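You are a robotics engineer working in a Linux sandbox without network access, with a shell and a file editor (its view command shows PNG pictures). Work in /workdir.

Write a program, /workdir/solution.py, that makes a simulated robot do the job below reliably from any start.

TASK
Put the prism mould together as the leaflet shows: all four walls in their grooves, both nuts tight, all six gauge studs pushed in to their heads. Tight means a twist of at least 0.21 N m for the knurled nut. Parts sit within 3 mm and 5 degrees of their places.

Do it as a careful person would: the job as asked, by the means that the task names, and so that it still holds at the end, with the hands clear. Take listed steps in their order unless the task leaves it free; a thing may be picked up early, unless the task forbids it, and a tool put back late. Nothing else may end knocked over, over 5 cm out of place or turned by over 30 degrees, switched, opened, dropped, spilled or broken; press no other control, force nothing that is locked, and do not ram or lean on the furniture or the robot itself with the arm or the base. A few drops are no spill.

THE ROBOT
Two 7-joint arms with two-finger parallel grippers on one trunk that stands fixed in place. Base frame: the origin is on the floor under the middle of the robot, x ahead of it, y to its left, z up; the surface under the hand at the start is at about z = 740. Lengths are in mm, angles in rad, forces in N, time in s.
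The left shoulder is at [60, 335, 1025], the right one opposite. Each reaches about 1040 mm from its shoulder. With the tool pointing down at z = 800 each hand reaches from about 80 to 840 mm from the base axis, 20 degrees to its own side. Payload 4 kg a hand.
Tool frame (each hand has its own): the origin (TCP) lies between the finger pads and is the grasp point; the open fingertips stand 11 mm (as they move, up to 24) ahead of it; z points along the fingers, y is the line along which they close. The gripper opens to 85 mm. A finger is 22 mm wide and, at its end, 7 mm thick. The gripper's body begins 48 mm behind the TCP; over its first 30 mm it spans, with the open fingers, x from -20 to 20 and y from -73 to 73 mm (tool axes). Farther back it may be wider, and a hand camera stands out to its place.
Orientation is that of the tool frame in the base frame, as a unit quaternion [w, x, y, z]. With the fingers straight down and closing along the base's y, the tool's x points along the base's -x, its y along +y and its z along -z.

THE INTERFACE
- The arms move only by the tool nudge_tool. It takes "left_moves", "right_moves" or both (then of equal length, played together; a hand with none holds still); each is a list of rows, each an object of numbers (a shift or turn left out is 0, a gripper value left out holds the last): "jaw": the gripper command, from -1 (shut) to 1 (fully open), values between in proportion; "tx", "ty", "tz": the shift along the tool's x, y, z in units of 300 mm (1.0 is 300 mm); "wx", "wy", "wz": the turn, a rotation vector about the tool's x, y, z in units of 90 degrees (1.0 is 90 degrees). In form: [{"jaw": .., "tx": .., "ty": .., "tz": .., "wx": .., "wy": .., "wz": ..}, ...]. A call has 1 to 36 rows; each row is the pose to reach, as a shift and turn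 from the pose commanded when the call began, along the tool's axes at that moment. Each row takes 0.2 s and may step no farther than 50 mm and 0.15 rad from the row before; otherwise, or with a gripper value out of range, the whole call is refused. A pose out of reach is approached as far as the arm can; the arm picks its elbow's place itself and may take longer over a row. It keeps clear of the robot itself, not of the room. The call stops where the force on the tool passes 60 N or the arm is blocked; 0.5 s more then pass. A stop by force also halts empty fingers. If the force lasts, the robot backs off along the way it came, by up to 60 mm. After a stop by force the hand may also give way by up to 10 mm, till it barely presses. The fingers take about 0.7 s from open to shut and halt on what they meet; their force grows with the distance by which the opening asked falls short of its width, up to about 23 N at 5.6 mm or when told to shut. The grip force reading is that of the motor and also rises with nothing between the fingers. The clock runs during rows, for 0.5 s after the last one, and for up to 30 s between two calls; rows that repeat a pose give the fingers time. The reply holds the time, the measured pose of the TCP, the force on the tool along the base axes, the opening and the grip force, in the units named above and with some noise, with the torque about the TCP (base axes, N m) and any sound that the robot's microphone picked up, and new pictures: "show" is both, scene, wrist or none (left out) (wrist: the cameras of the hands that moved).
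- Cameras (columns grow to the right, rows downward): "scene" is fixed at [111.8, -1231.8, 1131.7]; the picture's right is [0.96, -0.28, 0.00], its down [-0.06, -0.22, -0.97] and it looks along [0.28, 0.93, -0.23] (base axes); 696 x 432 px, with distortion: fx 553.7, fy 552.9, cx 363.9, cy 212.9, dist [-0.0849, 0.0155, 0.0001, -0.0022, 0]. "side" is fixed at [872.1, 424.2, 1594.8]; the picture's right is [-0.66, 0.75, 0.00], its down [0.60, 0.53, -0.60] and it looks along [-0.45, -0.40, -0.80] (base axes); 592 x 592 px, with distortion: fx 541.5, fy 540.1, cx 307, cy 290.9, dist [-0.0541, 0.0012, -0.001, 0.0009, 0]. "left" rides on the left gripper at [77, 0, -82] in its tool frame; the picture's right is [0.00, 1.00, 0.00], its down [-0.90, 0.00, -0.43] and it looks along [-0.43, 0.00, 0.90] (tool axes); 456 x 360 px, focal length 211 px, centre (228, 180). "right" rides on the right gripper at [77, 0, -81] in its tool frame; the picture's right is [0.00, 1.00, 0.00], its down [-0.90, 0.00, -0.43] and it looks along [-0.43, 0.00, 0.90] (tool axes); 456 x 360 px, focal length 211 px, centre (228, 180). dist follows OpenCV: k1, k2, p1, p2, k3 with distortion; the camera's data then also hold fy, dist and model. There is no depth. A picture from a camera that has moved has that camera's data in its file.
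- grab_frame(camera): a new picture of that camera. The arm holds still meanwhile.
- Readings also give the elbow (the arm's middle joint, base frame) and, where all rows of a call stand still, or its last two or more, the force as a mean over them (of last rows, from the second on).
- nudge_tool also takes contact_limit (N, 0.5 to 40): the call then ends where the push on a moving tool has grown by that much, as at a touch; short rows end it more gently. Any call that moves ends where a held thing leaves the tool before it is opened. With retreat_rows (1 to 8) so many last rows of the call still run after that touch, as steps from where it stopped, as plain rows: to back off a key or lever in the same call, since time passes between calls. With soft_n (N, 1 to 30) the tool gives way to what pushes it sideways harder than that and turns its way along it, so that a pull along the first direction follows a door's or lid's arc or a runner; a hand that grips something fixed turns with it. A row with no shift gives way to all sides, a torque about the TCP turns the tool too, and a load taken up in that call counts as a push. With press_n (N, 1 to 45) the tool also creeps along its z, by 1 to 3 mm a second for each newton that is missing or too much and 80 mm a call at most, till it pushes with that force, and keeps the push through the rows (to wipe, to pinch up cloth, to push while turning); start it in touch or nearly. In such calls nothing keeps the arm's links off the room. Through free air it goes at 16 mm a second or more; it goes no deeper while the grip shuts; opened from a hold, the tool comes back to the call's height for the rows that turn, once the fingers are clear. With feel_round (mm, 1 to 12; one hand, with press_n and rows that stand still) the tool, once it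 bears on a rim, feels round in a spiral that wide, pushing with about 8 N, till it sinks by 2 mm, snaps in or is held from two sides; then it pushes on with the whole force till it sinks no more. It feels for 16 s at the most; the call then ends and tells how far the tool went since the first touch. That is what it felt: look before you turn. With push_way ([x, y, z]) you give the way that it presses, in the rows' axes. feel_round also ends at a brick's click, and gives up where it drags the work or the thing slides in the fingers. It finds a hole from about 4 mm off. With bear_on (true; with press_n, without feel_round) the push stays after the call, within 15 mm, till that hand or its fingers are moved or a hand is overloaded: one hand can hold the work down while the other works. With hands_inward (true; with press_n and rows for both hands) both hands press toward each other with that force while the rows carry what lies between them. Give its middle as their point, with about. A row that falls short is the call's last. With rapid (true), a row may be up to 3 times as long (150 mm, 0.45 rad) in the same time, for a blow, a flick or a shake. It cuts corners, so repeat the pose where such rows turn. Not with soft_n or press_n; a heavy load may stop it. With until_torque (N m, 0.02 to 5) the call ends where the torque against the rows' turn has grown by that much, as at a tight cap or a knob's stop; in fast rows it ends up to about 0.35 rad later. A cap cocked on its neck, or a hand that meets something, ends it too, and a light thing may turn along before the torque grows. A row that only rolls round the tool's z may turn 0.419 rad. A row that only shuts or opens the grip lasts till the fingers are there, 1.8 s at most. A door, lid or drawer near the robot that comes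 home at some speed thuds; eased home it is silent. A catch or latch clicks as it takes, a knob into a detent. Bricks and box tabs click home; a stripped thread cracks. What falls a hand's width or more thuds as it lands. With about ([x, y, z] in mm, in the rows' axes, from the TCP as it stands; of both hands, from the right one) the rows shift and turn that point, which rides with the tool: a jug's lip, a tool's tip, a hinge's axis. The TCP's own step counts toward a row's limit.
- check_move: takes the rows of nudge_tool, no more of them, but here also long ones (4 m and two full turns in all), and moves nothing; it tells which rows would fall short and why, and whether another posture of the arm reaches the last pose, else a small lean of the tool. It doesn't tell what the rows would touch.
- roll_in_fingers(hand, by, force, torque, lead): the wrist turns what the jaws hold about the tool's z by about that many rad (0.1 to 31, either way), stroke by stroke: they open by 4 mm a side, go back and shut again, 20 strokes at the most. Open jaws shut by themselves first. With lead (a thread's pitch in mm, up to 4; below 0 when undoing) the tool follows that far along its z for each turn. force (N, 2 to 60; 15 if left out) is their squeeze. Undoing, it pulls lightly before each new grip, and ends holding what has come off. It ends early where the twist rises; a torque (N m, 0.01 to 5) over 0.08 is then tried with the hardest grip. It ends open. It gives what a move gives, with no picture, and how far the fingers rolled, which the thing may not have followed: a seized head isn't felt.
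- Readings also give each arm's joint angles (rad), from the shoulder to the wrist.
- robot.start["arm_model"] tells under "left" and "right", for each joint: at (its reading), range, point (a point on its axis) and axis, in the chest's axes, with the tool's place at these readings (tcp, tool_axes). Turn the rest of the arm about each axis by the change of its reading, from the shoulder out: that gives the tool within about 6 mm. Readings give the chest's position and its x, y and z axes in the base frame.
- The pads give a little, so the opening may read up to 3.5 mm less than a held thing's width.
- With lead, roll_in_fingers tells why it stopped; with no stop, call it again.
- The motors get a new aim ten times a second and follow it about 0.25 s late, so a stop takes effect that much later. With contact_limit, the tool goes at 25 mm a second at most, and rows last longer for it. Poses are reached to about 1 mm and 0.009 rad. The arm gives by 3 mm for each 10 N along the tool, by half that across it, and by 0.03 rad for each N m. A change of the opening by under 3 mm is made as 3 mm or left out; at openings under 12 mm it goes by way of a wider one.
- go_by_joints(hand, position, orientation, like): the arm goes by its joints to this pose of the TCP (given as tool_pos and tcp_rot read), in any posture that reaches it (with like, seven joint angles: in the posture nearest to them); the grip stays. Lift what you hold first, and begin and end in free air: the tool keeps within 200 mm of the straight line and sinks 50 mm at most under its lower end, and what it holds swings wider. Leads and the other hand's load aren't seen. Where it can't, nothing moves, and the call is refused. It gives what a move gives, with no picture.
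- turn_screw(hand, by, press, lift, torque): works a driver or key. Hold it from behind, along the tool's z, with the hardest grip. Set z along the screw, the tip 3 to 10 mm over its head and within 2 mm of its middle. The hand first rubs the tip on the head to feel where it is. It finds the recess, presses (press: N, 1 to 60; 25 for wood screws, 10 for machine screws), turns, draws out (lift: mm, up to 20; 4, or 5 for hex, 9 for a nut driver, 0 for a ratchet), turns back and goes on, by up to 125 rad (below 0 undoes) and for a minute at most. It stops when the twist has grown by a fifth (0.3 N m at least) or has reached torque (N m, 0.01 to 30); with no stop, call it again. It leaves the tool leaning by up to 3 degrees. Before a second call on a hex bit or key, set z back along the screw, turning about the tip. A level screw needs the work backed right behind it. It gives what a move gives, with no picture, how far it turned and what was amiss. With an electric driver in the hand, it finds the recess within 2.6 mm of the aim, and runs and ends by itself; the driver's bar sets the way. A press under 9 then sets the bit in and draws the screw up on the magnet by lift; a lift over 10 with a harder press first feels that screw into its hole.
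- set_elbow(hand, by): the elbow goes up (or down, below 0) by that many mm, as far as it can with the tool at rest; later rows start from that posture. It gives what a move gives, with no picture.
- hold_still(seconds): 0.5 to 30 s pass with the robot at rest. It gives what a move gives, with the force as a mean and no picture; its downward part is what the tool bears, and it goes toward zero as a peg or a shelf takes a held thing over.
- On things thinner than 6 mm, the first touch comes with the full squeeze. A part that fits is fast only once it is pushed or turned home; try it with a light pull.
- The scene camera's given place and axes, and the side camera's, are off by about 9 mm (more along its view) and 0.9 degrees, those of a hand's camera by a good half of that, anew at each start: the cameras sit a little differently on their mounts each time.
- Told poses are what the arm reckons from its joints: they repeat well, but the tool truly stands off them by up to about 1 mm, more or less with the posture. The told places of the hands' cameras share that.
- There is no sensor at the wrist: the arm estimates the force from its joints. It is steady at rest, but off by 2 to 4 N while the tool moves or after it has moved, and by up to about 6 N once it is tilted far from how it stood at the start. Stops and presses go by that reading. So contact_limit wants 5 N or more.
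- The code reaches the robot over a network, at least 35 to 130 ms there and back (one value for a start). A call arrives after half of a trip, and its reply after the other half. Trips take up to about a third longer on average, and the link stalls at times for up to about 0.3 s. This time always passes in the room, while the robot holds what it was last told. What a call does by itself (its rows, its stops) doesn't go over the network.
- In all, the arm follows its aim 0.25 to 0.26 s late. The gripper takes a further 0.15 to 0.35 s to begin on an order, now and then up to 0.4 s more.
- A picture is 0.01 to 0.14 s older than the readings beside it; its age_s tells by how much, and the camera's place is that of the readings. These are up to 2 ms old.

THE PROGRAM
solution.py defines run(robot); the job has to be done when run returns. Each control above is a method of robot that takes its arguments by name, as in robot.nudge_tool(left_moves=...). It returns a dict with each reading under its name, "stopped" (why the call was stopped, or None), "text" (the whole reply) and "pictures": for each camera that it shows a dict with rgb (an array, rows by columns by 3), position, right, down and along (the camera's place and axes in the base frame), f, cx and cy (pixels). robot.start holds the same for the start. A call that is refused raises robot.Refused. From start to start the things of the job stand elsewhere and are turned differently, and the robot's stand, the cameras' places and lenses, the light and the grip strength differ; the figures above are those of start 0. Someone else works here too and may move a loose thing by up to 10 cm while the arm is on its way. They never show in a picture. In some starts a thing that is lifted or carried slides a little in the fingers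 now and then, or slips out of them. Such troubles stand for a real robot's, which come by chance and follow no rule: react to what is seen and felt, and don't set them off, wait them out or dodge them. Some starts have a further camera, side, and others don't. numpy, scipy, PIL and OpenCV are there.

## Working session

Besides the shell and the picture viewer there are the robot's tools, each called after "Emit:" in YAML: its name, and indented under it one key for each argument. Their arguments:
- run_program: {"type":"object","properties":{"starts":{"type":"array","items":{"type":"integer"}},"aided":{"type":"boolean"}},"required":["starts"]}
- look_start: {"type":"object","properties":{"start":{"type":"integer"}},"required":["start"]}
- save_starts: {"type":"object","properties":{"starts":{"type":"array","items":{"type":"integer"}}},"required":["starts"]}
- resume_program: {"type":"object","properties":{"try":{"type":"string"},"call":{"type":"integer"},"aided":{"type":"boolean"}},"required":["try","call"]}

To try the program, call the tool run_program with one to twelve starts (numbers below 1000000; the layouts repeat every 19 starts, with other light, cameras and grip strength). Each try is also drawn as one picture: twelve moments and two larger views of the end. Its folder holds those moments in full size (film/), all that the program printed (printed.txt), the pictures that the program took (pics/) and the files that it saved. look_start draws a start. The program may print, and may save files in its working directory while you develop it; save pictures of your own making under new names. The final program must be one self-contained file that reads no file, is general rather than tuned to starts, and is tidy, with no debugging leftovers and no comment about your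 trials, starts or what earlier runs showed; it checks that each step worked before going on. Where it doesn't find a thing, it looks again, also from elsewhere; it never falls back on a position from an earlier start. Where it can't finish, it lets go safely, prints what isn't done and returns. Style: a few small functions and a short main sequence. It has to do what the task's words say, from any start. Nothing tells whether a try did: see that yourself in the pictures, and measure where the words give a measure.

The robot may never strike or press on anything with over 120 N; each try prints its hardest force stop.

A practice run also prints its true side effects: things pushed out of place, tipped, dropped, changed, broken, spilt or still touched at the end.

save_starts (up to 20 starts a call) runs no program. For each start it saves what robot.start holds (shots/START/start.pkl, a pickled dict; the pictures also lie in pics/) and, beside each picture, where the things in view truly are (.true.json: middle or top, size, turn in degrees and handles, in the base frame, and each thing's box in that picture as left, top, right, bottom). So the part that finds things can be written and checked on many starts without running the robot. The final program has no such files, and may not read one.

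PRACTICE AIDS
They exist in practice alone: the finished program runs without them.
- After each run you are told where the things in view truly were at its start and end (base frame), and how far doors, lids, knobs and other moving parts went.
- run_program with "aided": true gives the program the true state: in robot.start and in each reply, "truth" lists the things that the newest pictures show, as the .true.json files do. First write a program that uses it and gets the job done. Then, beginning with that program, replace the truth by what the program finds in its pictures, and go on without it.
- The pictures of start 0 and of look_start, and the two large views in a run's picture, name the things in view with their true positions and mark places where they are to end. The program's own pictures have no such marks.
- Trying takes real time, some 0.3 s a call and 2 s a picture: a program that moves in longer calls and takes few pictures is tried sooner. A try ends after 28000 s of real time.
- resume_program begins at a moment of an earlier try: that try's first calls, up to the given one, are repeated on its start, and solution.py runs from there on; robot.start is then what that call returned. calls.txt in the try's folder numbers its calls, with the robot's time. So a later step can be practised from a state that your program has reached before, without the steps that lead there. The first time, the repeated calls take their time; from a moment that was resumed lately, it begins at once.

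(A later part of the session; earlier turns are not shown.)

```bash
cd /workdir; cat src/c_w_find.py src/d_hand.py src/e_bench.py
```

```text
# ---------------------------------------------------------------- finding

REST_PLAY = spread((5, 4, 0.2), (0, 0, 6))
HEIGHTS = TABLE + np.arange(2, 100, 2.5)
CLEAR_SIGHT = 0.64


def on_table(points):
    return (points[..., 0] > 230) & (points[..., 0] < 1000) & (abs(points[..., 1]) < 750)


def likeness(shape, poses, views, count=130):
    """For each pose, how well the pictures show the shape's edges and colour there (0 to 1)."""
    samples = shape.samples[np.random.default_rng(0).permutation(len(shape.samples))[:count]].astype(np.float32)
    point, along, face1, face2 = (samples[:, k:k + 3] for k in (0, 3, 6, 9))
    sums = np.zeros((4, len(poses)))
    for view, first in itertools.product(views, range(0, len(poses), 1000)):
        relative = (inv(view.camera) @ poses[first:first + 1000]).astype(np.float32)
        rotation, origin = relative[:, :3, :3].transpose(0, 2, 1), relative[:, None, :3, 3]
        eye = -(rotation @ relative[:, :3, 3:])[..., 0]
        front1, front2 = eye @ face1.T > dot(point, face1), eye @ face2.T > dot(point, face2)
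        edges, free = view.edge_at(point @ rotation + origin, along @ rotation)
        weight = np.where(front1 != front2, 1, 0.5 * samples[:, 12] * front1) * free
        inside = view.index(view.pixels(shape.top @ rotation + origin))
        nearness = (300 / np.maximum(origin[:, 0, 2], 200)) ** 2
        sums[:, first:first + 1000] += nearness * np.array([
            dot(weight, edges), weight.sum(1),
            (view.colours[shape.colour][inside] & view.free[inside]).sum(1), view.free[inside].sum(1)])
    return sums[0] / (sums[1] + 0.03 * count) * np.minimum(1, 1.5 * sums[2] / (sums[3] + 0.5))


def likeliest(shape, poses, views, count):
    poses = np.reshape(poses, (-1, 4, 4))
    return poses[np.argsort(-likeness(shape, poses, views, 60))[:count]]


def along_line(shape, a, b):
    """Frames on the line from a to b at which the middle of a long edge may lie."""
    length, line = norm(b - a), heading((a + b) / 2, b - a)
    if not (0.5 * shape.half[0] < length < 2.2 * shape.half[0] and on_table(a) and on_table(b)):
        return []
    play = max(shape.half[0] - length / 2, 0) + 3
    return [line @ shift(slide) for slide in np.linspace(-play, play, 2 + int(play / 2.5))]


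def resting_guesses(shape, rest, view):
    """Poses of a thing at rest: on each patch of brass, or with a long edge on a line of the picture."""
    if shape.colour == "brass":
        turned = np.array([turn("z", yaw) @ rest for yaw in range(0, 360, 360 if shape is NUT else 10)])
        return [pose for x, y, _ in view.ground(view.blobs("brass"), rest[2, 3]) for pose in shift(x, y) @ turned]
    poses, (low, high) = [], (shape.boxes[0, 0], np.maximum(shape.boxes[0, 1], shape.half * (1, 1, 0)))
    for _, y, z in apply(rest, [(0, y, z) for y in (low[1], high[1]) for z in (low[2], high[2])]):
        from_edge = np.array([turn("z", way) @ shift(0, -y, -z) @ rest for way in (0, 180)])
        for a, b in view.ground(view.segments.reshape(-1, 2), z).reshape(-1, 2, 3):
            poses += [pose for middle in along_line(shape, a, b) for pose in middle @ from_edge]
    return poses


def line_in_space(segment, view, views):
    """Of the lines that look like a segment of one view, the ends of the one that all views show best."""
    ends = np.stack([view.ground(segment, z) for z in HEIGHTS], 1).astype(np.float32)
    a, b = np.repeat(ends[0], len(HEIGHTS), 0)[:, None], np.tile(ends[1], (len(HEIGHTS), 1))[:, None]
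    points = a + np.linspace(0.05, 0.95, 8)[:, None] * (b - a)
    support = sum(dot(*other.edge_at(apply(inv(other.camera), points), (b - a) @ other.camera[:3, :3]))
                  for other in views)
    return a[support.argmax(), 0], b[support.argmax(), 0]


def fallen_bar_guesses(shape, view, views, others):
    """Poses of a bar at any slope and roll, with a long edge on a line that belongs to no known thing."""
    from_edge = np.array([turn("z", way) @ turn("x", roll) @ shift(0, y, -shape.half[2]) for way in (0, 180)
                          for roll in np.arange(0, 360, 7.5) for y in (-shape.half[1], shape.half[1])])
    poses = []
    for segment in view.segments[norm(view.segments[:, 0] - view.segments[:, 1], axis=1) > 22]:
        a, b = line_in_space(segment, view, views)
        middles = along_line(shape, a, b)
        if middles and all(other.distance(np.array([a, b])).max() > 3 for other in others):
            line = heading((a + b) / 2, b - a)
            rolls = inv(line) @ likeliest(shape, line @ from_edge, views, 6)
            poses += list(likeliest(shape, [middle @ rolls for middle in middles], views, 12))
    return poses


def fallen_brass_guesses(shape, view, views, others):
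    """Poses of a small part turned in any way, at the height where all views show a patch of brass."""
    turns = np.array([heading((0, 0, 0), (np.cos(yaw), np.sin(yaw), np.tan(slope))) @ turn("y", 90 * (shape is NUT))
                      for slope in np.arange(-90, 91, 15) * DEG
                      for yaw in np.arange(0, 360, 10 / max(np.cos(slope), 0.01)) * DEG])
    depths = [cv2.distanceTransform(np.uint8(other.colours["brass"]), cv2.DIST_L2, 3) for other in views]
    poses = []
    for blob in view.blobs("brass"):
        points = np.vstack([view.ground([blob], z) for z in HEIGHTS])
        support = sum(np.sqrt(depth[other.index(other.project(points))]) for other, depth in zip(views, depths))
        points = points[np.argsort(-support)[:4]]
        if all(other.distance(points[:1])[0] > 1 for other in others):
            poses += list(likeliest(shape, [shift(*point) @ turns for point in points], views, 100))
    return poses


def askew_play(shape):
    return spread((3, 3, 3), (6, 3, 3) if shape in BARS else (15, 15, 15))


def best_fits(shape, poses, views, others, sigma, tries, reaches=(3, 2, 1.3)):
    """Fit the likeliest of the poses that differ from each other; the clearest things come first."""
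    poses = np.reshape(poses, (-1, 4, 4))
    scores, things = likeness(shape, poses, views), []
    while len(things) < tries and len(poses) and scores.max() > 0.2:
        thing = Thing(shape, poses[scores.argmax()])
        offsets = inv(thing.pose) @ poses
        facing = offsets[:, shape.facing, shape.facing]
        alike = (norm(offsets[:, :3, 3] / (3, 1, 1), axis=1) < 5) & ((abs(facing) if shape is WALL else facing) > 0.9)
        poses, scores = poses[~alike], scores[~alike]
        share = fit([thing], views, sigma, thing.pose if sigma[3] > DEG else None, others, reaches)
        thing.score = np.sqrt(share * likeness(shape, thing.pose[None], views, 600)[0])
        things.append(thing)
    found = []
    for thing in sorted(things, key=lambda thing: -thing.score):
        body = apply(thing.pose, shape.inside)
        if body[:, 2].min() > TABLE and all(other.distance(body).min() > 0 for other in [*found, *others]):
            found.append(thing)
    return found


def find(shape, rests, views, count, others=(), least=CLEAR_SIGHT):
    """Up to `count` things of this shape that lie in one of the given ways, the clearest first."""
    poses = [pose for view in views for pose in likeliest(
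        shape, [guess for rest in rests for guess in resting_guesses(shape, rest, view)], [view], 400)]
    things = best_fits(shape, poses, views, others, REST_PLAY, 3 * count + 3) if count else []
    return [thing for thing in things if thing.score > least][:count]


def find_fallen(shape, views, others):
    """Things of this shape that lie in any way at all, the clearest first."""
    guesses = fallen_bar_guesses if shape in BARS else fallen_brass_guesses
    poses = [pose for view in views for pose in guesses(shape, view, views, others)]
    return best_fits(shape, poses, views, others, askew_play(shape), 16, (5, 3, 2, 1.3))
# ---------------------------------------------------------------- arms

UPPER_ARM, FOREARM, WRIST_TO_TCP, LONGEST_SPAN = 420.8, 314.3, 309.5, 728.0
FULL_OPENING = 85.0


def split_turn(pose):
    """A tool's orientation as a yaw (degrees) and a lean from straight down (rotation vector)."""
    axis = np.cross((0, 0, -1), pose[:3, 2])
    lean = unit(axis) * np.arccos(np.clip(-pose[2, 2], -1, 1))
    upright = Rotation.from_rotvec(-lean).as_matrix() @ pose[:3, :3]
    return np.arctan2(-upright[1, 0], -upright[0, 0]) / DEG, lean


def tool_pose(position, yaw, lean=(0, 0, 0)):
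    return twist(np.r_[position, lean]) @ turn("z", yaw) @ DOWN


def between(a, b, mm=40.0, radians=0.13, windings=0, ease=False):
    """Poses from a to b in a straight line, in steps no longer than those given."""
    (yaw_a, lean_a), (yaw_b, lean_b) = split_turn(a), split_turn(b)
    swing = (yaw_b - yaw_a + 180) % 360 - 180 + 360 * windings
    count = max(norm(b[:3, 3] - a[:3, 3]) / mm, (abs(swing) * DEG + norm(lean_b - lean_a)) / radians)
    steps = np.ones(max(1, int(np.ceil(count))))
    if ease and len(steps) > 1:
        steps = np.r_[0.4, steps, 0.4]
    return [tool_pose(a[:3, 3] + s * (b[:3, 3] - a[:3, 3]), yaw_a + s * swing, lean_a + s * (lean_b - lean_a))
            for s in np.cumsum(steps) / steps.sum()]


class Hand:
    """One arm with its gripper and camera."""

    def __init__(self, robot, side):
        self.robot, self.side = robot, side
        self.sign = 1 if side == "left" else -1
        self.shoulder = np.add(robot.start["chest position"], robot.start["arm_model"][side]["point"][1])
        self.reply = robot.start
        self.mount, self.bias, self.calibrated = CAMERA_MOUNT, np.zeros(3), False
        self.offsets = []
        self.held = self.grip = self.gripped_at = None
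        self.first_view = self.view()
        self.aim = self.pose

    def read(self, name):
        return np.array(self.reply[f"{self.side}_{name}"])

    def told_pose(self):
        w, x, y, z = self.read("tcp_rot")
        return frame(Rotation.from_quat([x, y, z, w]).as_matrix(), self.read("tool_pos"))

    @property
    def pose(self):
        """The tool's pose, made to agree with the told places of its camera."""
        told, offset = self.told_pose(), np.mean(self.offsets[-12:], 0)
        return frame(twist(offset)[:3, :3] @ told[:3, :3], told[:3, 3] + offset[:3] + self.bias)

    @property
    def opening(self):
        return float(self.read("grip_width"))

    @property
    def force(self):
        return self.read("ft_force")

    def view(self):
        view, told = View(self, self.reply["pictures"][self.side]), self.told_pose()
        self.offsets.append(twist_of(frame(view.told[:3, :3] @ told[:3, :3].T, view.told[:3, 3] - told[:3, 3])))
        return view

    def nudge(self, steps, opening=None, **options):
        """Play poses given relative to the tool; tells whether they ran without a stop."""
        rows = []
        for step in steps:
            v = twist_of(step) / np.repeat([300, np.pi / 2], 3)
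            rows.append(dict(zip(("tx", "ty", "tz", "wx", "wy", "wz"), v.tolist())))
            if opening is not None:
                rows[-1]["jaw"] = float(np.clip(2 * opening / FULL_OPENING - 1, -1, 1))
        self.reply = self.robot.nudge_tool(**{f"{self.side}_moves": rows}, **options)
        self.track(self.aim @ steps[-1])
        if self.held and self.opening < self.gripped_at - 5:
            raise Trouble(f"the {self.release().shape.name} slipped out")
        return not self.reply["stopped"]

    def release(self):
        """Note that the hand holds nothing now; gives what it held."""
        part, self.held = self.held, None
        if part:
            part.pose = self.pose @ inv(self.grip)
        return part

    def track(self, aim):
        """Keep a smoothed estimate of the commanded pose, which the arm follows in coarse steps."""
        distance, angle = apart(aim, self.pose)
        if distance > 3 or angle > 1.2 or self.reply["stopped"]:
            self.aim = self.pose
        else:
            self.aim = aim @ twist(twist_of(inv(aim) @ self.pose) * np.repeat([0.4, 0.2], 3))

    def look(self):
        self.nudge([np.eye(4)], show="wrist")
        return self.view()

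    def set_opening(self, opening):
        self.nudge([np.eye(4)] * 2, opening)

    def follow(self, path, opening=None, **options):
        """Go through poses given in the base frame; tells whether the last one was reached."""
        for chunk in np.array_split(path, -(-len(path) // 36)):
            if not self.nudge(inv(self.aim) @ chunk, opening, **options):
                return False
            distance, angle = apart(self.pose, chunk[-1])
            if distance > 6 or angle > 3:
                return False
        return True

    def move(self, target, mm=40.0, radians=0.13, **options):
        return self.follow(between(self.aim, target, mm, radians, ease=True), **options)

    def within_reach(self, pose):
        """The pose, leaned away from the shoulder as far as it takes to reach it."""
        outward = np.cross((0, 0, -1), unit(np.r_[(pose[:3, 3] - self.shoulder)[:2], 0]))
        for lean in np.arange(0, 45, 0.5):
            leaned = frame(twist(np.r_[0, 0, 0, outward * lean * DEG])[:3, :3] @ pose[:3, :3], pose[:3, 3])
            if self.posture(leaned)[0] < LONGEST_SPAN:
                break
        return leaned

    def posture(self, pose):
        """With the elbow up: the shoulder's distance to the wrist, the wrist's bend and its spin."""
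        axis = pose[:3, 2]
        span = pose[:3, 3] - WRIST_TO_TCP * axis - self.shoulder
        length = norm(span)
        along = span / length
        up = unit(np.array([0, 0, 1.0]) - along * along[2])
        cosine = np.clip((length ** 2 + FOREARM ** 2 - UPPER_ARM ** 2) / (2 * length * FOREARM), -1, 1)
        forearm = along * cosine - up * np.sqrt(1 - cosine ** 2)
        spin = np.arctan2(forearm @ pose[:3, 1], forearm @ pose[:3, 0])
        return length, np.arccos(forearm @ axis), -spin

    def strain(self, pose):
        """How awkward a pose is for the arm: 0 is easy, infinite is out of reach."""
        length, bend, spin = self.posture(pose)
        if not 270 < length < LONGEST_SPAN + 8 or not 0.25 < bend < 1.95 or abs(spin) > 2.88:
            return np.inf
        return (max(0, length - 690) / 12 + 20 * (length > LONGEST_SPAN)
                + max(0, abs(spin) - 2.5) * 4 + max(0, bend - 1.8) * 10)

    def sweep(self, corners):
        """A path through the poses that turns the way round which the last joint allows."""
        spin = self.sign * self.read("joint angles")[6]
        path, here = [], self.aim
        for corner in corners:
            options = []
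            for windings in (0, -1, 1):
                leg = between(here, corner, windings=windings, ease=True)
                spins = np.unwrap([spin] + [self.posture(pose)[2] for pose in [here] + leg])
                options.append((abs(spins[-1]), spins[-1], leg))
            _, spin, leg = min(options, key=lambda option: option[0])
            path, here = path + leg, corner
        return path


# ---------------------------------------------------------------- knowing the table

RESTS = {BASE: [shift(z=TABLE + BASE_THICKNESS)], LEAFLET: [shift(z=TABLE + 132.7) @ turn("x", 59.3)],
         PLATE: [shift(z=TABLE + 20)], WALL: [shift(z=TABLE + 20), shift(z=TABLE + 26)],
         NUT: [shift(z=TABLE + 9.7)], STUD: [shift(z=TABLE + 7)]}
COUNTS = {LEAFLET: 1, PLATE: 2, WALL: 4, NUT: 2, STUD: 6}
MOUNT_PLAY = spread((5, 5, 5), (0.6, 0.6, 0.6))
BASE_PLAY = spread((10, 10, 0.3), (0, 0, 3))
OVER_ALL = TABLE + 82


class Bench:
    """The two hands and what is known of the things on the table."""

    def __init__(self, robot):
        self.robot = robot
        self.hands = [Hand(robot, "right"), Hand(robot, "left")]
        self.things, self.lost, self.overviews, self.failed_grips = [], [], [], []

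    @property
    def base(self):
        return self.things[0]

    @property
    def mould(self):
        return [thing for thing in self.things if thing.placed]

    def loose(self, shape):
        return [thing for thing in self.things if thing.shape is shape and not (thing.placed or thing.askew)]

    def missing(self, shape):
        return COUNTS[shape] - sum(thing.shape is shape for thing in self.things)

    def move_mould(self, pose):
        change = pose @ inv(self.base.pose)
        for part in self.mould:
            part.pose = change @ part.pose

    def other(self, hand):
        return self.hands[hand is self.hands[0]]

    def bare(self, points):
        """Whether the pictures show empty table at all of these points."""
        votes = np.zeros(len(points))
        for view in self.overviews:
            where = view.index(view.project(points))
            votes += view.free[where] * np.where(view.colours["table"][where], 1, -0.5)
        return (votes > 0).all()

    def clearance(self, points, but=None):
        """The least distance from the points to the table top or to a thing."""
        least = points[:, 2].min() - TABLE
        for thing in self.things:
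            near = norm(points - thing.at, axis=1) < norm(thing.shape.boxes, axis=2).max() + 30
            if thing is not but and near.any():
                least = min(least, thing.distance(points[near]).min())
        return least


def carried_points(hand):
    """Points of the hand and of what it holds, in the tool's frame."""
    points = hand_points(round(hand.opening) if hand.held else FULL_OPENING)
    if hand.held:
        points = np.vstack([points, apply(inv(hand.grip), hand.held.shape.points)])
    return points


def raised(hand, pose, floor=OVER_ALL):
    """The pose, lifted till the hand and its load are above the floor."""
    return hand.within_reach(shift(z=max(0, floor - apply(pose, carried_points(hand))[:, 2].min())) @ pose)


def travel(bench, hand, target, opening=None):
    """Bring the tool to a pose over the top of everything, going round the leaflet if need be."""
    def drawn_back(pose):
        return shift(x=min(0, 520 - pose[0, 3])) @ pose

    points = carried_points(hand)
    if not hand.move(raised(hand, hand.aim), 20):
        raise Trouble("the hand is held back")
    for floor, detour in ((OVER_ALL, False), (OVER_ALL, True), (OVER_ALL + 100, True), (OVER_ALL + 200, True)):
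        start, end = raised(hand, hand.aim, floor), raised(hand, target, floor)
        path = hand.sweep([start, drawn_back(start), drawn_back(end), end] if detour else [end])
        if min(bench.clearance(apply(pose, points), hand.held) for pose in path) > 7:
            break
    else:
        raise Trouble("there is no free way for the hand")
    if not hand.follow(path + between(end, target, 25, ease=True), opening):
        raise Trouble("the arm did not get where it was sent")


def take_over(bench, hand):
    """Get the other hand out of the way."""
    other = bench.other(hand)
    parking = tool_pose((380, other.sign * 520, 1060), other.sign * 80)
    if apart(other.pose, parking)[0] > 20:
        travel(bench, other, parking, FULL_OPENING)


def view_of(bench, hand, point, distance, yaw):
    """A picture of a point from about the given distance and side."""
    outward = np.cross((0, 0, -1), unit(np.r_[(point - hand.shoulder)[:2], 0]))
    options = []
    for swing, lean in itertools.product((0, 20, -20, 40, -40, 70, -70), (0, 10, 20, 30, 40)):
        pose = tool_pose((0, 0, 0), yaw + swing, outward * lean * DEG)
        pose[:3, 3] = point - apply(pose @ CAMERA_MOUNT, unit(np.array([0, -0.33, 1])) * distance)
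        if bench.clearance(apply(pose, carried_points(hand))) > 25:
            options.append((hand.strain(pose) + abs(swing) / 20 + lean / 10, pose))
    if cheapest(options)[0] == np.inf:
        return []
    travel(bench, hand, cheapest(options)[1], FULL_OPENING)
    return [hand.look()]


def side_views(bench, hand, offsets):
    """Pictures from where the hand is and from either side of that."""
    middle, views = hand.aim, []
    sideways = unit(middle[:3, 1] * (1, 1, 0))
    for offset in offsets:
        pose = hand.within_reach(shift(*sideways * offset) @ middle)
        if offset == 0 or bench.clearance(apply(pose, carried_points(hand)), hand.held) > 5:
            hand.move(pose, 20)
            views.append(hand.look())
    return views


def overview(bench, hand, swing):
    """Pictures of the hand's half of the table."""
    take_over(bench, hand)
    stations = ((460, 430, 90), (720, 420, 40), (720, 130, 0), (430, 170, 90))
    return [view for x, y, yaw in stations
            for view in view_of(bench, hand, np.array([x, hand.sign * y, TABLE]), 385, hand.sign * (yaw + swing))]


def find_base(views):
    """The base, seen by a camera that is not yet calibrated."""
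    hand, trials = views[0].hand, []
    guesses = [thing for view in views for thing in find(BASE, RESTS[BASE], [view], 1, least=0.3)]
    for guess, quarter in itertools.product(sorted(guesses, key=lambda thing: -thing.score)[:4], (0, 90)):
        pose = guess.pose @ turn("z", quarter)
        share = fit([Thing(BASE, pose)], views, BASE_PLAY, reaches=(10, 7, 5, 3, 2, 1.3), mount_sigma=MOUNT_PLAY)
        trials.append((-share, pose))
        hand.mount = CAMERA_MOUNT
    if not trials:
        raise Trouble("the base is not in sight")
    return Thing(BASE, cheapest(trials)[1])


def calibrate(bench, hand, views, swing):
    """Find how the camera sits on the hand from these pictures and more of the base; gives all of them."""
    base = find_base(views)
    for yaw in (20, 110, 200, 280):
        views = views + view_of(bench, hand, base.at, 290, hand.sign * (yaw + swing))
    share = fit([base], views, BASE_PLAY, reaches=(20, 14, 10, 7, 5, 3, 2, 1.3, 1.3), mount_sigma=MOUNT_PLAY)
    note("calibrate", hand.side, share, base.at)
    if share < 0.8:
        hand.mount = CAMERA_MOUNT
        raise Trouble("the pictures of the base do not agree")
    hand.calibrated = base.placed = True
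    if bench.things and norm(bench.base.at - base.at) < 4:
        hand.bias = (bench.base.at - base.at) * (1, 1, 0)
        hand.aim = hand.pose
    else:
        bench.things = [base]
    return views


def see_mould(bench, views, play=1.0):
    """Measure where the mould stands, and tell how well the pictures agree with that."""
    level = shift(z=RESTS[BASE][0][2, 3] - bench.base.at[2]) @ upright(bench.base.pose) @ inv(bench.base.pose)
    landmarks = [part for part in bench.mould if part.shape in (BASE, PLATE)]
    others = [thing for thing in bench.things if thing is not views[0].hand.held and thing not in landmarks]
    group = [Thing(part.shape, level @ part.pose) for part in landmarks]
    share = fit(group, views, spread((play, play, 1), (0.15, 0.15, 0.3 * play)), others=others)
    note("mould", share, fmt(inv(bench.base.pose) @ group[0].pose), group[0].at)
    bench.move_mould(group[0].pose)
    return share


def find_mould(bench, views):
    """Find the mould where it was or wherever it has been moved to."""
    before, trials = bench.base.pose, []
    for pose in [before] + [base.pose for base in find(BASE, RESTS[BASE], views, 2, least=0.3)]:
        bench.move_mould(nearest([pose @ turn("z", yaw) for yaw in range(0, 360, 90)], before))
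        see_mould(bench, views, 1 if pose is before else 4)
        trials.append((-see_mould(bench, views) - 0.03 * (pose is before), bench.base.pose))
    doubt, pose = cheapest(trials)
    bench.move_mould(pose if doubt < -0.55 else before)
    if doubt >= -0.55:
        raise Trouble("the mould is not in sight")


def take_stock(bench, views):
    """Find the loose things that lie as they should, and keep in mind where the others were last."""
    before = [thing for thing in bench.things if not thing.placed]
    lost, unclear = [thing for thing in bench.lost if bench.missing(thing.shape)], []
    bench.things, bench.overviews = bench.mould + bench.loose(LEAFLET), views
    for shape in COUNTS:
        for thing in find(shape, RESTS[shape], views, bench.missing(shape), bench.things, least=0.45):
            (bench.things if thing.score > CLEAR_SIGHT else unclear).append(thing)
        note("stock", shape.name, *[f"{t.at.round()} {t.score:.2f}" for t in bench.things + unclear if t.shape is shape and not t.placed])
    bench.lost = [thing for thing in before
                  if all(norm(thing.at - other.at) > 8 for other in bench.loose(thing.shape))] + lost + unclear


def look_round(bench, swing):
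    """Find the mould and the loose things."""
    views = []
    for hand in bench.hands:
        seen = overview(bench, hand, swing)
        views += seen if hand.calibrated else calibrate(bench, hand, seen + [hand.first_view] * (not swing), swing)
    find_mould(bench, views)
    take_stock(bench, views)
```

```bash
cd /workdir; cat src/f_handle.py src/g_assemble.py
```

```text
# ---------------------------------------------------------------- choosing grips

Grip = namedtuple("Grip", "cost pose width")
Move = namedtuple("Move", "cost hand grip goal part approach", defaults=[None] * 5)
TWINS = {shape: [turn("z", yaw) for yaw in range(0, 360, step)]
         for shape, step in ((PLATE, 360), (WALL, 180), (NUT, 15), (STUD, 360))}
GAP = 14


def grip_at(cost, x, z, pitch, width, face=np.eye(4), spin=0):
    """A grip with the fingertips at a point under a face, leaning about the line along which they close."""
    tool = shift(x, 0, z) @ turn("y", pitch) @ DOWN @ turn("z", spin) @ shift(z=-fingertip(width))
    return Grip(cost, face @ tool, width)


def grips(shape, slides=(0, -12, 12)):
    """The ways to hold a part from its top."""
    ways = []
    for pitch in range(-28, 29, 7):
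        cost, sine = abs(pitch) / 7, np.sin(pitch * DEG)
        corner = 11 * abs(sine)
        if shape is NUT:
            ways.append(grip_at(7 * cost, 0, max(-6, corner - 7.5), pitch, 28))
        elif shape is STUD:
            ways += [grip_at(cost, -3.5 - max(pitch, 0) * 0.42, corner - 4.7, pitch, 15, spin=spin) for spin in (0, 180)]
        elif shape is WALL:
            ways += [grip_at(cost + abs(x) / 4, x + 8 - 13 * sine, corner - 5, pitch, 10) for x in slides]
        else:
            ways += [grip_at(cost + abs(x) / 4, x - 13 * sine, 6, pitch, 16, turn("z", yaw))
                     for x in slides for yaw in (0, 180)]
    return ways


def approaches(shape, grip):
    """The tool's poses at a part that end in this grip once the fingers have turned it square, with their costs."""
    pads = apply(grip.pose, (0, 0, fingertip(grip.width) - 7))
    rolls = {NUT: (0,), STUD: (0, 4, -4, 8, -8)}.get(shape, (0, 6, -6, 12, -12))
    return [(abs(roll) / 2, twin @ shift(*pads - grip.pose[:3, 2] * abs(roll) / 4) @ turn("x", roll)
             @ shift(*-pads) @ grip.pose) for roll in rolls for twin in TWINS[shape]]


def effort(bench, hand, part, tool, width, rise):
    """What it costs to have the opened hand at a part; infinite if it cannot be there."""
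    strain = max(hand.strain(tool), hand.strain(shift(z=rise) @ tool))
    if strain == np.inf:
        return strain
    points = apply(tool, hand_points(round(width) + GAP))
    room = bench.clearance(points[points[:, 2] > TABLE + 8], part)
    if room < 1 or points[:, 2].min() < TABLE + 0.5:
        return np.inf
    failures = sum(abs((tool - other) * (80, 80, 80, 1)).max() < 6 for other in bench.failed_grips)
    return strain + max(0, 6 - room) * (part.shape is not STUD or room < 2) + 4 * failures


def deliveries(bench, part, pose, rise):
    """The ways to leave a part at a pose, the best first; the camera should be over the mould."""
    goals = [(abs(roll) / 15, pose @ twin @ turn("x", roll)) for twin in TWINS[part.shape]
             for roll in (range(-30, 31, 10) if part.shape is STUD else (0,))]
    moves = []
    for hand, grip in itertools.product(bench.hands, grips(part.shape)):
        price, goal = cheapest((price + effort(bench, hand, part, goal @ grip.pose, grip.width, rise)
                                + norm((goal @ grip.pose @ CAMERA_MOUNT)[:2, 3] - bench.base.at[:2]) / 100, goal)
                               for price, goal in goals)
        if price < np.inf:
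            moves.append(Move(grip.cost + price, hand, grip, goal))
    return sorted(moves, key=lambda move: move.cost)


def best_move(bench, part, start, moves):
    """The cheapest of these moves once the taking of a part lying at a pose is counted in."""
    best = Move(np.inf)
    for move in moves:
        for price, approach in approaches(part.shape, move.grip) if move.cost < best.cost else ():
            if move.cost + price < best.cost:
                price += effort(bench, move.hand, part, start @ approach, move.grip.width, 12)
                best = cheapest([best, move._replace(cost=move.cost + price, part=part, approach=approach)])
    return best


def free_spots(bench, part, rest):
    """Poses in which the part could rest on bare table, those between the two arms first."""
    x, y = part.shape.half[:2] + (20, 35)
    patch = np.array(list(itertools.product(np.linspace(-x, x, 9), np.linspace(-y, y, 5), [TABLE])))
    spots = itertools.product(range(380, 730, 35), range(-490, 500, 35))
    for spot in sorted(spots, key=lambda spot: norm(np.subtract(spot, (430, 0)))):
        for pose in (shift(*spot) @ turn("z", yaw) for yaw in range(0, 360, 90)):
            points = apply(pose, patch)
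            if bench.clearance(points + (0, 0, 12), part) > 11 and bench.bare(points):
                yield pose @ rest


def plan(bench, shape, moves):
    """Which part to take for one of these moves, and whether it goes straight there or first to a better spot."""
    parts = bench.loose(shape)
    direct, relay = cheapest([Move(np.inf)] + [best_move(bench, part, part.pose, moves) for part in parts]), Move(np.inf)
    for part in parts[:3] if moves and direct.cost > moves[0].cost + 6 else ():
        for spot in itertools.islice(free_spots(bench, part, RESTS[shape][0]), 24):
            onward = best_move(bench, part, spot, moves).cost + 4
            if onward + 1 < min(direct.cost, relay.cost - 2):
                move = best_move(bench, part, part.pose, deliveries(bench, part, spot, 20))
                relay = cheapest([relay, move._replace(cost=move.cost + onward)])
    note("plan", shape.name, direct.cost, relay.cost)
    if min(direct.cost, relay.cost) == np.inf:
        raise Trouble(f"no hand can take a {shape.name} to its place")
    return cheapest([direct, relay]), direct.cost <= relay.cost


# ---------------------------------------------------------------- holding

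PIVOT, BRASS_SLIDE = spread((1, 0.2, 0.5), (0.1, 8, 0.15)), spread((0.1, 0.2, 1.5), (0.1, 1.5, 0.15))
SLIDES = {PLATE: [(PIVOT, 5), (spread((1.5, 0.2, 1.5), (0.1, 1.5, 0.15)), 0.5)],
          WALL: [(PIVOT, 8), (spread((1.5, 0.2, 0.3), (0.1, 0.3, 0.15)), 1.1)],
          NUT: [(BRASS_SLIDE, 1)], STUD: [(BRASS_SLIDE, 1)]}


def look_closely(bench, hand, part):
    """Measure a part from just above it."""
    views = side_views(bench, hand, (38, -38, 0) if part.shape is WALL or part.askew else (0,))
    others = [thing for thing in bench.things if thing is not part]
    if part.askew:
        seen = [Thing(part.shape, part.pose)]
        seen = seen * (fit(seen, views, askew_play(part.shape) / 2, part.pose, others) > 0.5)
    else:
        seen = find(part.shape, RESTS[part.shape], views, 2, others, least=0.55)
    for thing in seen:
        pose = nearest(thing.pose @ np.array(TWINS[part.shape]), part.pose)
        note("close look", thing.score, fmt(inv(part.pose) @ pose))
        if np.less(apart(part.pose, pose), (12, 15)).all():
            part.pose = pose
            return
    raise Trouble(f"the {part.shape.name} is no longer where it was")


def close_on(bench, hand, part, target, grip):
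    """Bring the open fingers round a part and shut them."""
    hand.move(hand.within_reach(target @ shift(z=-36)), 15, opening=grip.width + GAP)
    hand.set_opening(grip.width + GAP)
    if hand.move(target, 5, contact_limit=10):
        hand.set_opening(0)
    note("gripped", hand.opening, hand.read("gripper_force"), fmt(inv(target) @ hand.pose))
    if not -4 < hand.opening - grip.width < 3:
        bench.failed_grips.append(target)
        raise Trouble(f"the fingers missed the {part.shape.name}")
    hand.held, hand.gripped_at = part, hand.opening
    hand.grip = grip.pose @ twist(twist_of(inv(target) @ hand.pose) * (1, 0, 1, 0, 1, 0))


def take_hold(bench, move):
    hand, part = move.hand, move.part
    note("==", part.shape.name, hand.side, part.at, "width", move.grip.width, "cost", move.cost, "lean", split_turn(part.pose @ move.approach)[1] / DEG)
    take_over(bench, hand)
    travel(bench, hand, hand.within_reach(shift(z=76) @ part.pose @ move.approach), FULL_OPENING)
    look_closely(bench, hand, part)
    close_on(bench, hand, part, part.pose @ move.approach, move.grip)
    hand.grip = measure_grip(bench, hand, hand.look(), spread((2, 0.8, 0.1), (0.1, 0.05, 0.4)))


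def pick(bench, move):
    take_hold(bench, move)
    move.hand.move(move.hand.within_reach(shift(z=25) @ move.hand.pose), 6)


def measure_grip(bench, hand, view, sigma):
    """The tool's pose in the frame of the held part, as a picture shows it."""
    part = Thing(hand.held.shape, view.tool @ inv(hand.grip))
    if abs(hand.grip[1, 1]) > 0.9:
        pads = frame(part.pose[:3, :3], apply(view.tool, (0, 0, 16)))
        fit([part], [view], sigma, about=pads, others=bench.mould, reaches=(6, 3, 2, 1.3))
    note("held", fmt(hand.grip @ inv(view.tool) @ part.pose), hand.opening, hand.force)
    return inv(part.pose) @ view.tool


def see_held(bench, hand, views):
    """Follow the part if its ends have moved in the fingers beyond doubt, and mask it in the views."""
    part = hand.held
    ends = np.outer((-1, 1), part.shape.half * (1, 0, 0))
    for sigma, doubt in SLIDES[part.shape]:
        grip = measure_grip(bench, hand, views[-1], sigma)
        if abs(apply(hand.grip @ inv(grip), ends) - ends).max() > doubt:
            note("   moved")
            hand.grip = grip
            break
    for view in views:
        part.pose = view.tool @ inv(hand.grip)
        view.cover(part)


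def let_go(hand, distance=24):
    """Open the fingers and draw them back."""
    hand.set_opening(hand.opening + (GAP if hand.release() else 6))
    hand.move(hand.within_reach(hand.aim @ shift(z=-distance)), 8)


def set_down(bench, hand, spot):
    part = hand.held
    travel(bench, hand, hand.within_reach(shift(z=50) @ spot @ hand.grip))
    see_held(bench, hand, [hand.look()])
    if hand.move(hand.within_reach(shift(z=6) @ spot @ hand.grip), 5, contact_limit=8):
        hand.move(shift(z=-1.5) @ spot @ hand.grip, 1.5, contact_limit=6)
    let_go(hand, 32)
    part.pose, part.askew = spot, False


# ---------------------------------------------------------------- assembling

PLATE_PLAY = np.array([-0.35, -0.15, 0])
PUSH = {PLATE: 12, WALL: 18, NUT: 7, STUD: 18}
SEAT_PLAY = {PLATE: spread((0.4, 0.4, 2), (0.2, 1, 0.2)), WALL: spread((0.5, 0.4, 2), (0.3, 1, 0.2)),
             NUT: spread((0.5, 0.5, 2), (1, 1, 0)), STUD: spread((2, 0.4, 0.4), (20, 1, 1))}
SEATED = 1.6


class Place:
    """Where a part belongs on the base, the way out of there, and how far out it meets each hole.
    The detour tells how the part is borne aside at each distance on its way in."""

    def __init__(self, bench, shape, seat, out, mouths, detour=lambda distance: np.eye(4)):
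        self.bench, self.shape, self.mouths, self.detour = bench, shape, mouths, detour
        self.seat = self.local = seat
        self.out, self.filled, self.tries = np.array(out, float), False, 0

    def short_by(self, distance, offset=(0, 0, 0)):
        return self.bench.base.pose @ self.detour(distance) @ shift(*self.out * distance + offset) @ self.local

    def outward(self, distance):
        return shift(*self.bench.base.pose[:3, :3] @ self.out * distance)

    def gaps(self, pose):
        """How far each end of a part at this pose still stands out."""
        ends = np.outer((-0.9, 0.9), self.shape.half * (self.shape in BARS, 0, 0))
        return (apply(inv(self.bench.base.pose) @ pose, ends) - apply(self.local, ends)) @ self.out

    def holds(self, part):
        """Whether a part is far enough in here to be taken home; a jammed one is better taken out."""
        if self.filled or part.shape is not self.shape or (self.tries % 3 == 2 and part.shape is not NUT):
            return False
        gaps = self.gaps(part.pose)
        aligned = self.outward(gaps.mean()) @ self.bench.base.pose @ self.seat
        distance, angle = apart(nearest(part.pose @ np.array(TWINS[self.shape]), aligned), aligned)
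        return distance < 2.5 and angle < 10 and -3 < gaps.max() < self.mouths[-1] - 4


def away_from_nut(side, distance):
    """A nut overhangs the outer groove beside it, so a plate is borne away from it as far as the pins allow."""
    return shift(*side[:3, :3] @ unit(PLATE_PLAY) * np.interp(distance, (8, 13), (2.2, 0)))


def end_first(x, distance):
    """A wall dips one end into its groove and bears against it till the other end is in, too.
    An outer wall also leans away from the nut that overhangs that other end."""
    sign, outer = np.sign(x), abs(x) > 50
    lean = outer * np.interp(distance, (0, 5, 20, 26, 31), (0, 1, 2.2, 3.5, 5))
    aside = outer * np.interp(distance, (50.5, 53), (0, 2))
    along = np.interp(distance, (26, 32, 42, 44.5), (0.3, 1.3, 1.3, -1))
    dip = np.interp(distance, (30, 44), (0, 3))
    return (shift(x - sign * aside, sign * along, 36) @ turn("y", -sign * lean) @ shift(-x, -84 * sign, distance - 36)
            @ turn("x", -sign * dip) @ shift(0, 84 * sign, -distance))


def leaflet_places(bench):
    """The places in the leaflet's order."""
    sides, up = (np.eye(4), turn("z", 180)), (0, 0, 1)
    plates = [side @ shift(0, -88, 20) @ shift(*PLATE_PLAY) for side in sides]
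    return ([Place(bench, PLATE, plate, up, (55, 20), partial(away_from_nut, plate)) for plate in plates]
            + [Place(bench, NUT, side @ shift(92, -88, 49.7), up, (15,)) for side in sides]
            + [Place(bench, WALL, shift(x, 0, 20) @ turn("z", 90), up, (40,), partial(end_first, x)) for x in GROOVES]
            + [Place(bench, STUD, plate @ shift(x, -18, 0) @ turn("z", 90), -plate[:3, 1], (25,))
               for plate in plates for x in GAUGE_HOLES])


def observe(hand, place, views, new=None):
    """Look at the held part and the mould together; tells how far the part still has to go."""
    new = new or [hand.look()]
    see_held(place.bench, hand, new)
    views[:] = views[:3] + new
    if see_mould(place.bench, views) < 0.5:
        raise Trouble("the mould is no longer where it was")
    note("   off", fmt(inv(place.bench.base.pose @ place.local) @ hand.held.pose), "gap", place.gaps(hand.held.pose))
    return place.gaps(hand.held.pose).max()


def feed(hand, place, start, end, limit, sway=0.0):
    """Bring the part along its way. With a sway it circles a little to find its hole; a wall only goes to and fro."""
    across = np.array([1.0, 0, 0])
    other_way = np.cross(place.out, across) * (place.shape is not WALL)
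    count = 2 + int(abs(end - start) * (3.3 if sway else 0.5))
    path = []
    for k, distance in enumerate(np.linspace(start, end, count)):
        radius = sway * (0.35 + 0.65 * abs(np.sin(0.37 * k))) * (2 < k < count - 1)
        offset = radius * (np.cos(k) * across + np.sin(k) * other_way)
        path.append(hand.within_reach(place.short_by(distance, offset) @ hand.grip))
    return hand.follow(between(hand.aim, path[0], 4, 0.03) + path[1:], contact_limit=limit)


def back_out(hand, place):
    gap = place.gaps(hand.pose @ inv(hand.grip)).min()
    hand.move(hand.within_reach(place.outward(max(0, place.mouths[0] + 6 - gap)) @ hand.aim), 4, contact_limit=30)


def thread_on(hand, place, views):
    """Take a plate, nut or stud through each of its holes, swaying more widely at each try."""
    hand.move(hand.within_reach(place.short_by(place.mouths[0] + 6) @ hand.grip), 5, contact_limit=10)
    gap = observe(hand, place, views)
    for mouth in place.mouths:
        for sway in (0.9 * (place.shape is not STUD), 1.5, 2.2, 3.0):
            note("attempt", mouth, sway)
            feed(hand, place, gap, mouth + 2.5, 10)
            feed(hand, place, mouth + 2.5, mouth - 6, 12, sway)
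            gap = observe(hand, place, views)
            if gap < mouth - 3.7:
                break
        else:
            raise Trouble(f"the {place.shape.name} does not find its way in")


def level(hand, place):
    """Stand the held wall on the plates beside its grooves, which tells its height and slope in the fingers."""
    stand = place.bench.base.pose @ shift(-16 * np.sign(place.seat[0, 3]), 0, 40) @ place.local
    hand.move(hand.within_reach(shift(z=10) @ stand @ hand.grip), 5, contact_limit=10)
    if hand.move(hand.within_reach(shift(z=-8) @ stand @ hand.grip), 1.5, contact_limit=10):
        raise Trouble("the wall does not come to stand on the plates")
    note("level", fmt(inv(stand) @ hand.pose @ inv(hand.grip)))
    hand.grip = twist(twist_of(inv(stand) @ hand.pose @ inv(hand.grip)) * (0, 0, 1, 0, 1, 0)) @ hand.grip


def slot_in(hand, place, views):
    """Take a wall into both of its grooves."""
    for sway in (1.6, 2.0, 2.5):
        note("attempt", sway)
        level(hand, place)
        observe(hand, place, views)
        feed(hand, place, 57, 51, 10)
        if feed(hand, place, 51, 33, 20, sway):
            feed(hand, place, 33, 22, 18)
        if observe(hand, place, views) < 33:
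            return
        back_out(hand, place)
    raise Trouble("the wall does not find its way in")


def insert(bench, hand, place):
    """Take the held part to its place and start it there."""
    views = []
    travel(bench, hand, raised(hand, place.short_by(place.mouths[0] + 9) @ hand.grip))
    try:
        observe(hand, place, views, side_views(bench, hand, (32, -32, 0)))
        (slot_in if place.shape is WALL else thread_on)(hand, place, views)
    except Trouble:
        if hand.held:
            bench.failed_grips.append(bench.base.pose @ place.local @ hand.grip)
            back_out(hand, place)
        raise


def tighten(hand):
    """Run the held nut down and twist it tight."""
    def roll(**options):
        hand.reply = hand.robot.roll_in_fingers(hand=hand.side, lead=1.0, **options)
        hand.aim = hand.pose
        return "twist" in (hand.reply["stopped"] or "")

    hand.release()
    if not any(roll(by=31.0, force=15, torque=0.23) for _ in range(6)):
        raise Trouble("the nut does not come tight")
    roll(by=2.0, force=30, torque=0.3)


def check(bench, hand, place, part):
    """Look at a part that was let go; tells how far it stands out of its place."""
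    hand.move(raised(hand, hand.aim), 15, opening=FULL_OPENING)
    views = side_views(bench, hand, (45, -45, 0))
    gap = max(0, place.gaps(part.pose).mean())
    see_mould(bench, views)
    part.pose = place.outward(gap) @ bench.base.pose @ place.local
    share = fit([part], views, SEAT_PLAY[part.shape], about=part.pose, others=bench.things, reaches=(6, 3, 2, 1.3))
    note("seated", share, fmt(inv(bench.base.pose @ place.local) @ part.pose), place.gaps(part.pose))
    if share < 0.55:
        raise Trouble(f"the {part.shape.name} is not in its place")
    return place.gaps(part.pose).max()


def press(hand, place, part):
    """Push the end that stands out with the shut fingertips."""
    gaps = place.gaps(part.pose)
    if part.shape is STUD:
        touch = shift(-21 - 20 * max(0, -hand.grip[0, 2]), 0, -3)
    else:
        touch = shift((-58, 58)[gaps.argmax()], 0, 20)
    tool = place.bench.base.pose @ place.local @ touch @ frame(hand.grip[:3, :3]) @ shift(z=-fingertip(0))
    before = place.outward(gaps.max() + 6) @ tool
    hand.set_opening(0)
    hand.move(raised(hand, before), 15)
    if hand.move(hand.within_reach(before), 5, contact_limit=10):
        hand.move(place.outward(-8) @ tool, 1.5, contact_limit=30)
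        part.pose = place.outward(max(0, gaps.mean() - apart(before, hand.pose)[0] + 6)) @ place.short_by(0)
    hand.move(hand.within_reach(place.outward(6) @ hand.aim), 5)
    hand.move(raised(hand, hand.aim), 15)


def finish(bench, hand, place):
    """Take the held part home, let go and see that it sits."""
    part = hand.held
    place.tries += 1
    feed(hand, place, place.gaps(hand.pose @ inv(hand.grip)).max(), -3, PUSH[part.shape])
    if part.shape is NUT:
        tighten(hand)
    let_go(hand, 32 if part.shape is WALL else 24)
    presses = 0 if part.shape is NUT else 3
    while check(bench, hand, place, part) > SEATED:
        if not presses:
            raise Trouble(f"the {part.shape.name} does not go home")
        press(hand, place, part)
        presses -= 1
    part.pose, part.placed, part.askew, place.filled = bench.base.pose @ place.local, True, False, True


def ways_into(bench, place, part, rise):
    """The moves that leave a part in a place; a nut is only turned by an upright tool."""
    moves = deliveries(bench, part, bench.base.pose @ place.seat, rise)
    return [move for move in moves if part.shape is not NUT or move.grip.pose[2, 2] < -0.999]


def fetch(bench, place):
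    """Bring a loose part and start it in its place; gives the hand that holds it."""
    parts = bench.loose(place.shape)
    moves = ways_into(bench, place, parts[0], (place.mouths[0] - 4) * place.out[2]) if parts else []
    for _ in range(4):
        move, direct = plan(bench, place.shape, moves)
        pick(bench, move)
        if direct:
            place.local = inv(bench.base.pose) @ move.goal
            insert(bench, move.hand, place)
            return move.hand
        set_down(bench, move.hand, move.goal)
    raise Trouble(f"no {place.shape.name} comes within reach")


def take_up(bench, place, part):
    """Take hold of a part that is already started in its place; gives the hand."""
    for move in ways_into(bench, place, part, 0)[:1]:
        place.local = inv(bench.base.pose) @ move.goal
        part.pose = place.outward(place.gaps(part.pose).mean()) @ move.goal
        take_hold(bench, move._replace(part=part, approach=move.grip.pose))
        return move.hand
    raise Trouble(f"no hand can reach the {part.shape.name}")


def fill(bench, place):
    started = [thing for thing in bench.things if thing.askew and place.holds(thing)]
    finish(bench, take_up(bench, place, started[0]) if started else fetch(bench, place), place)
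```

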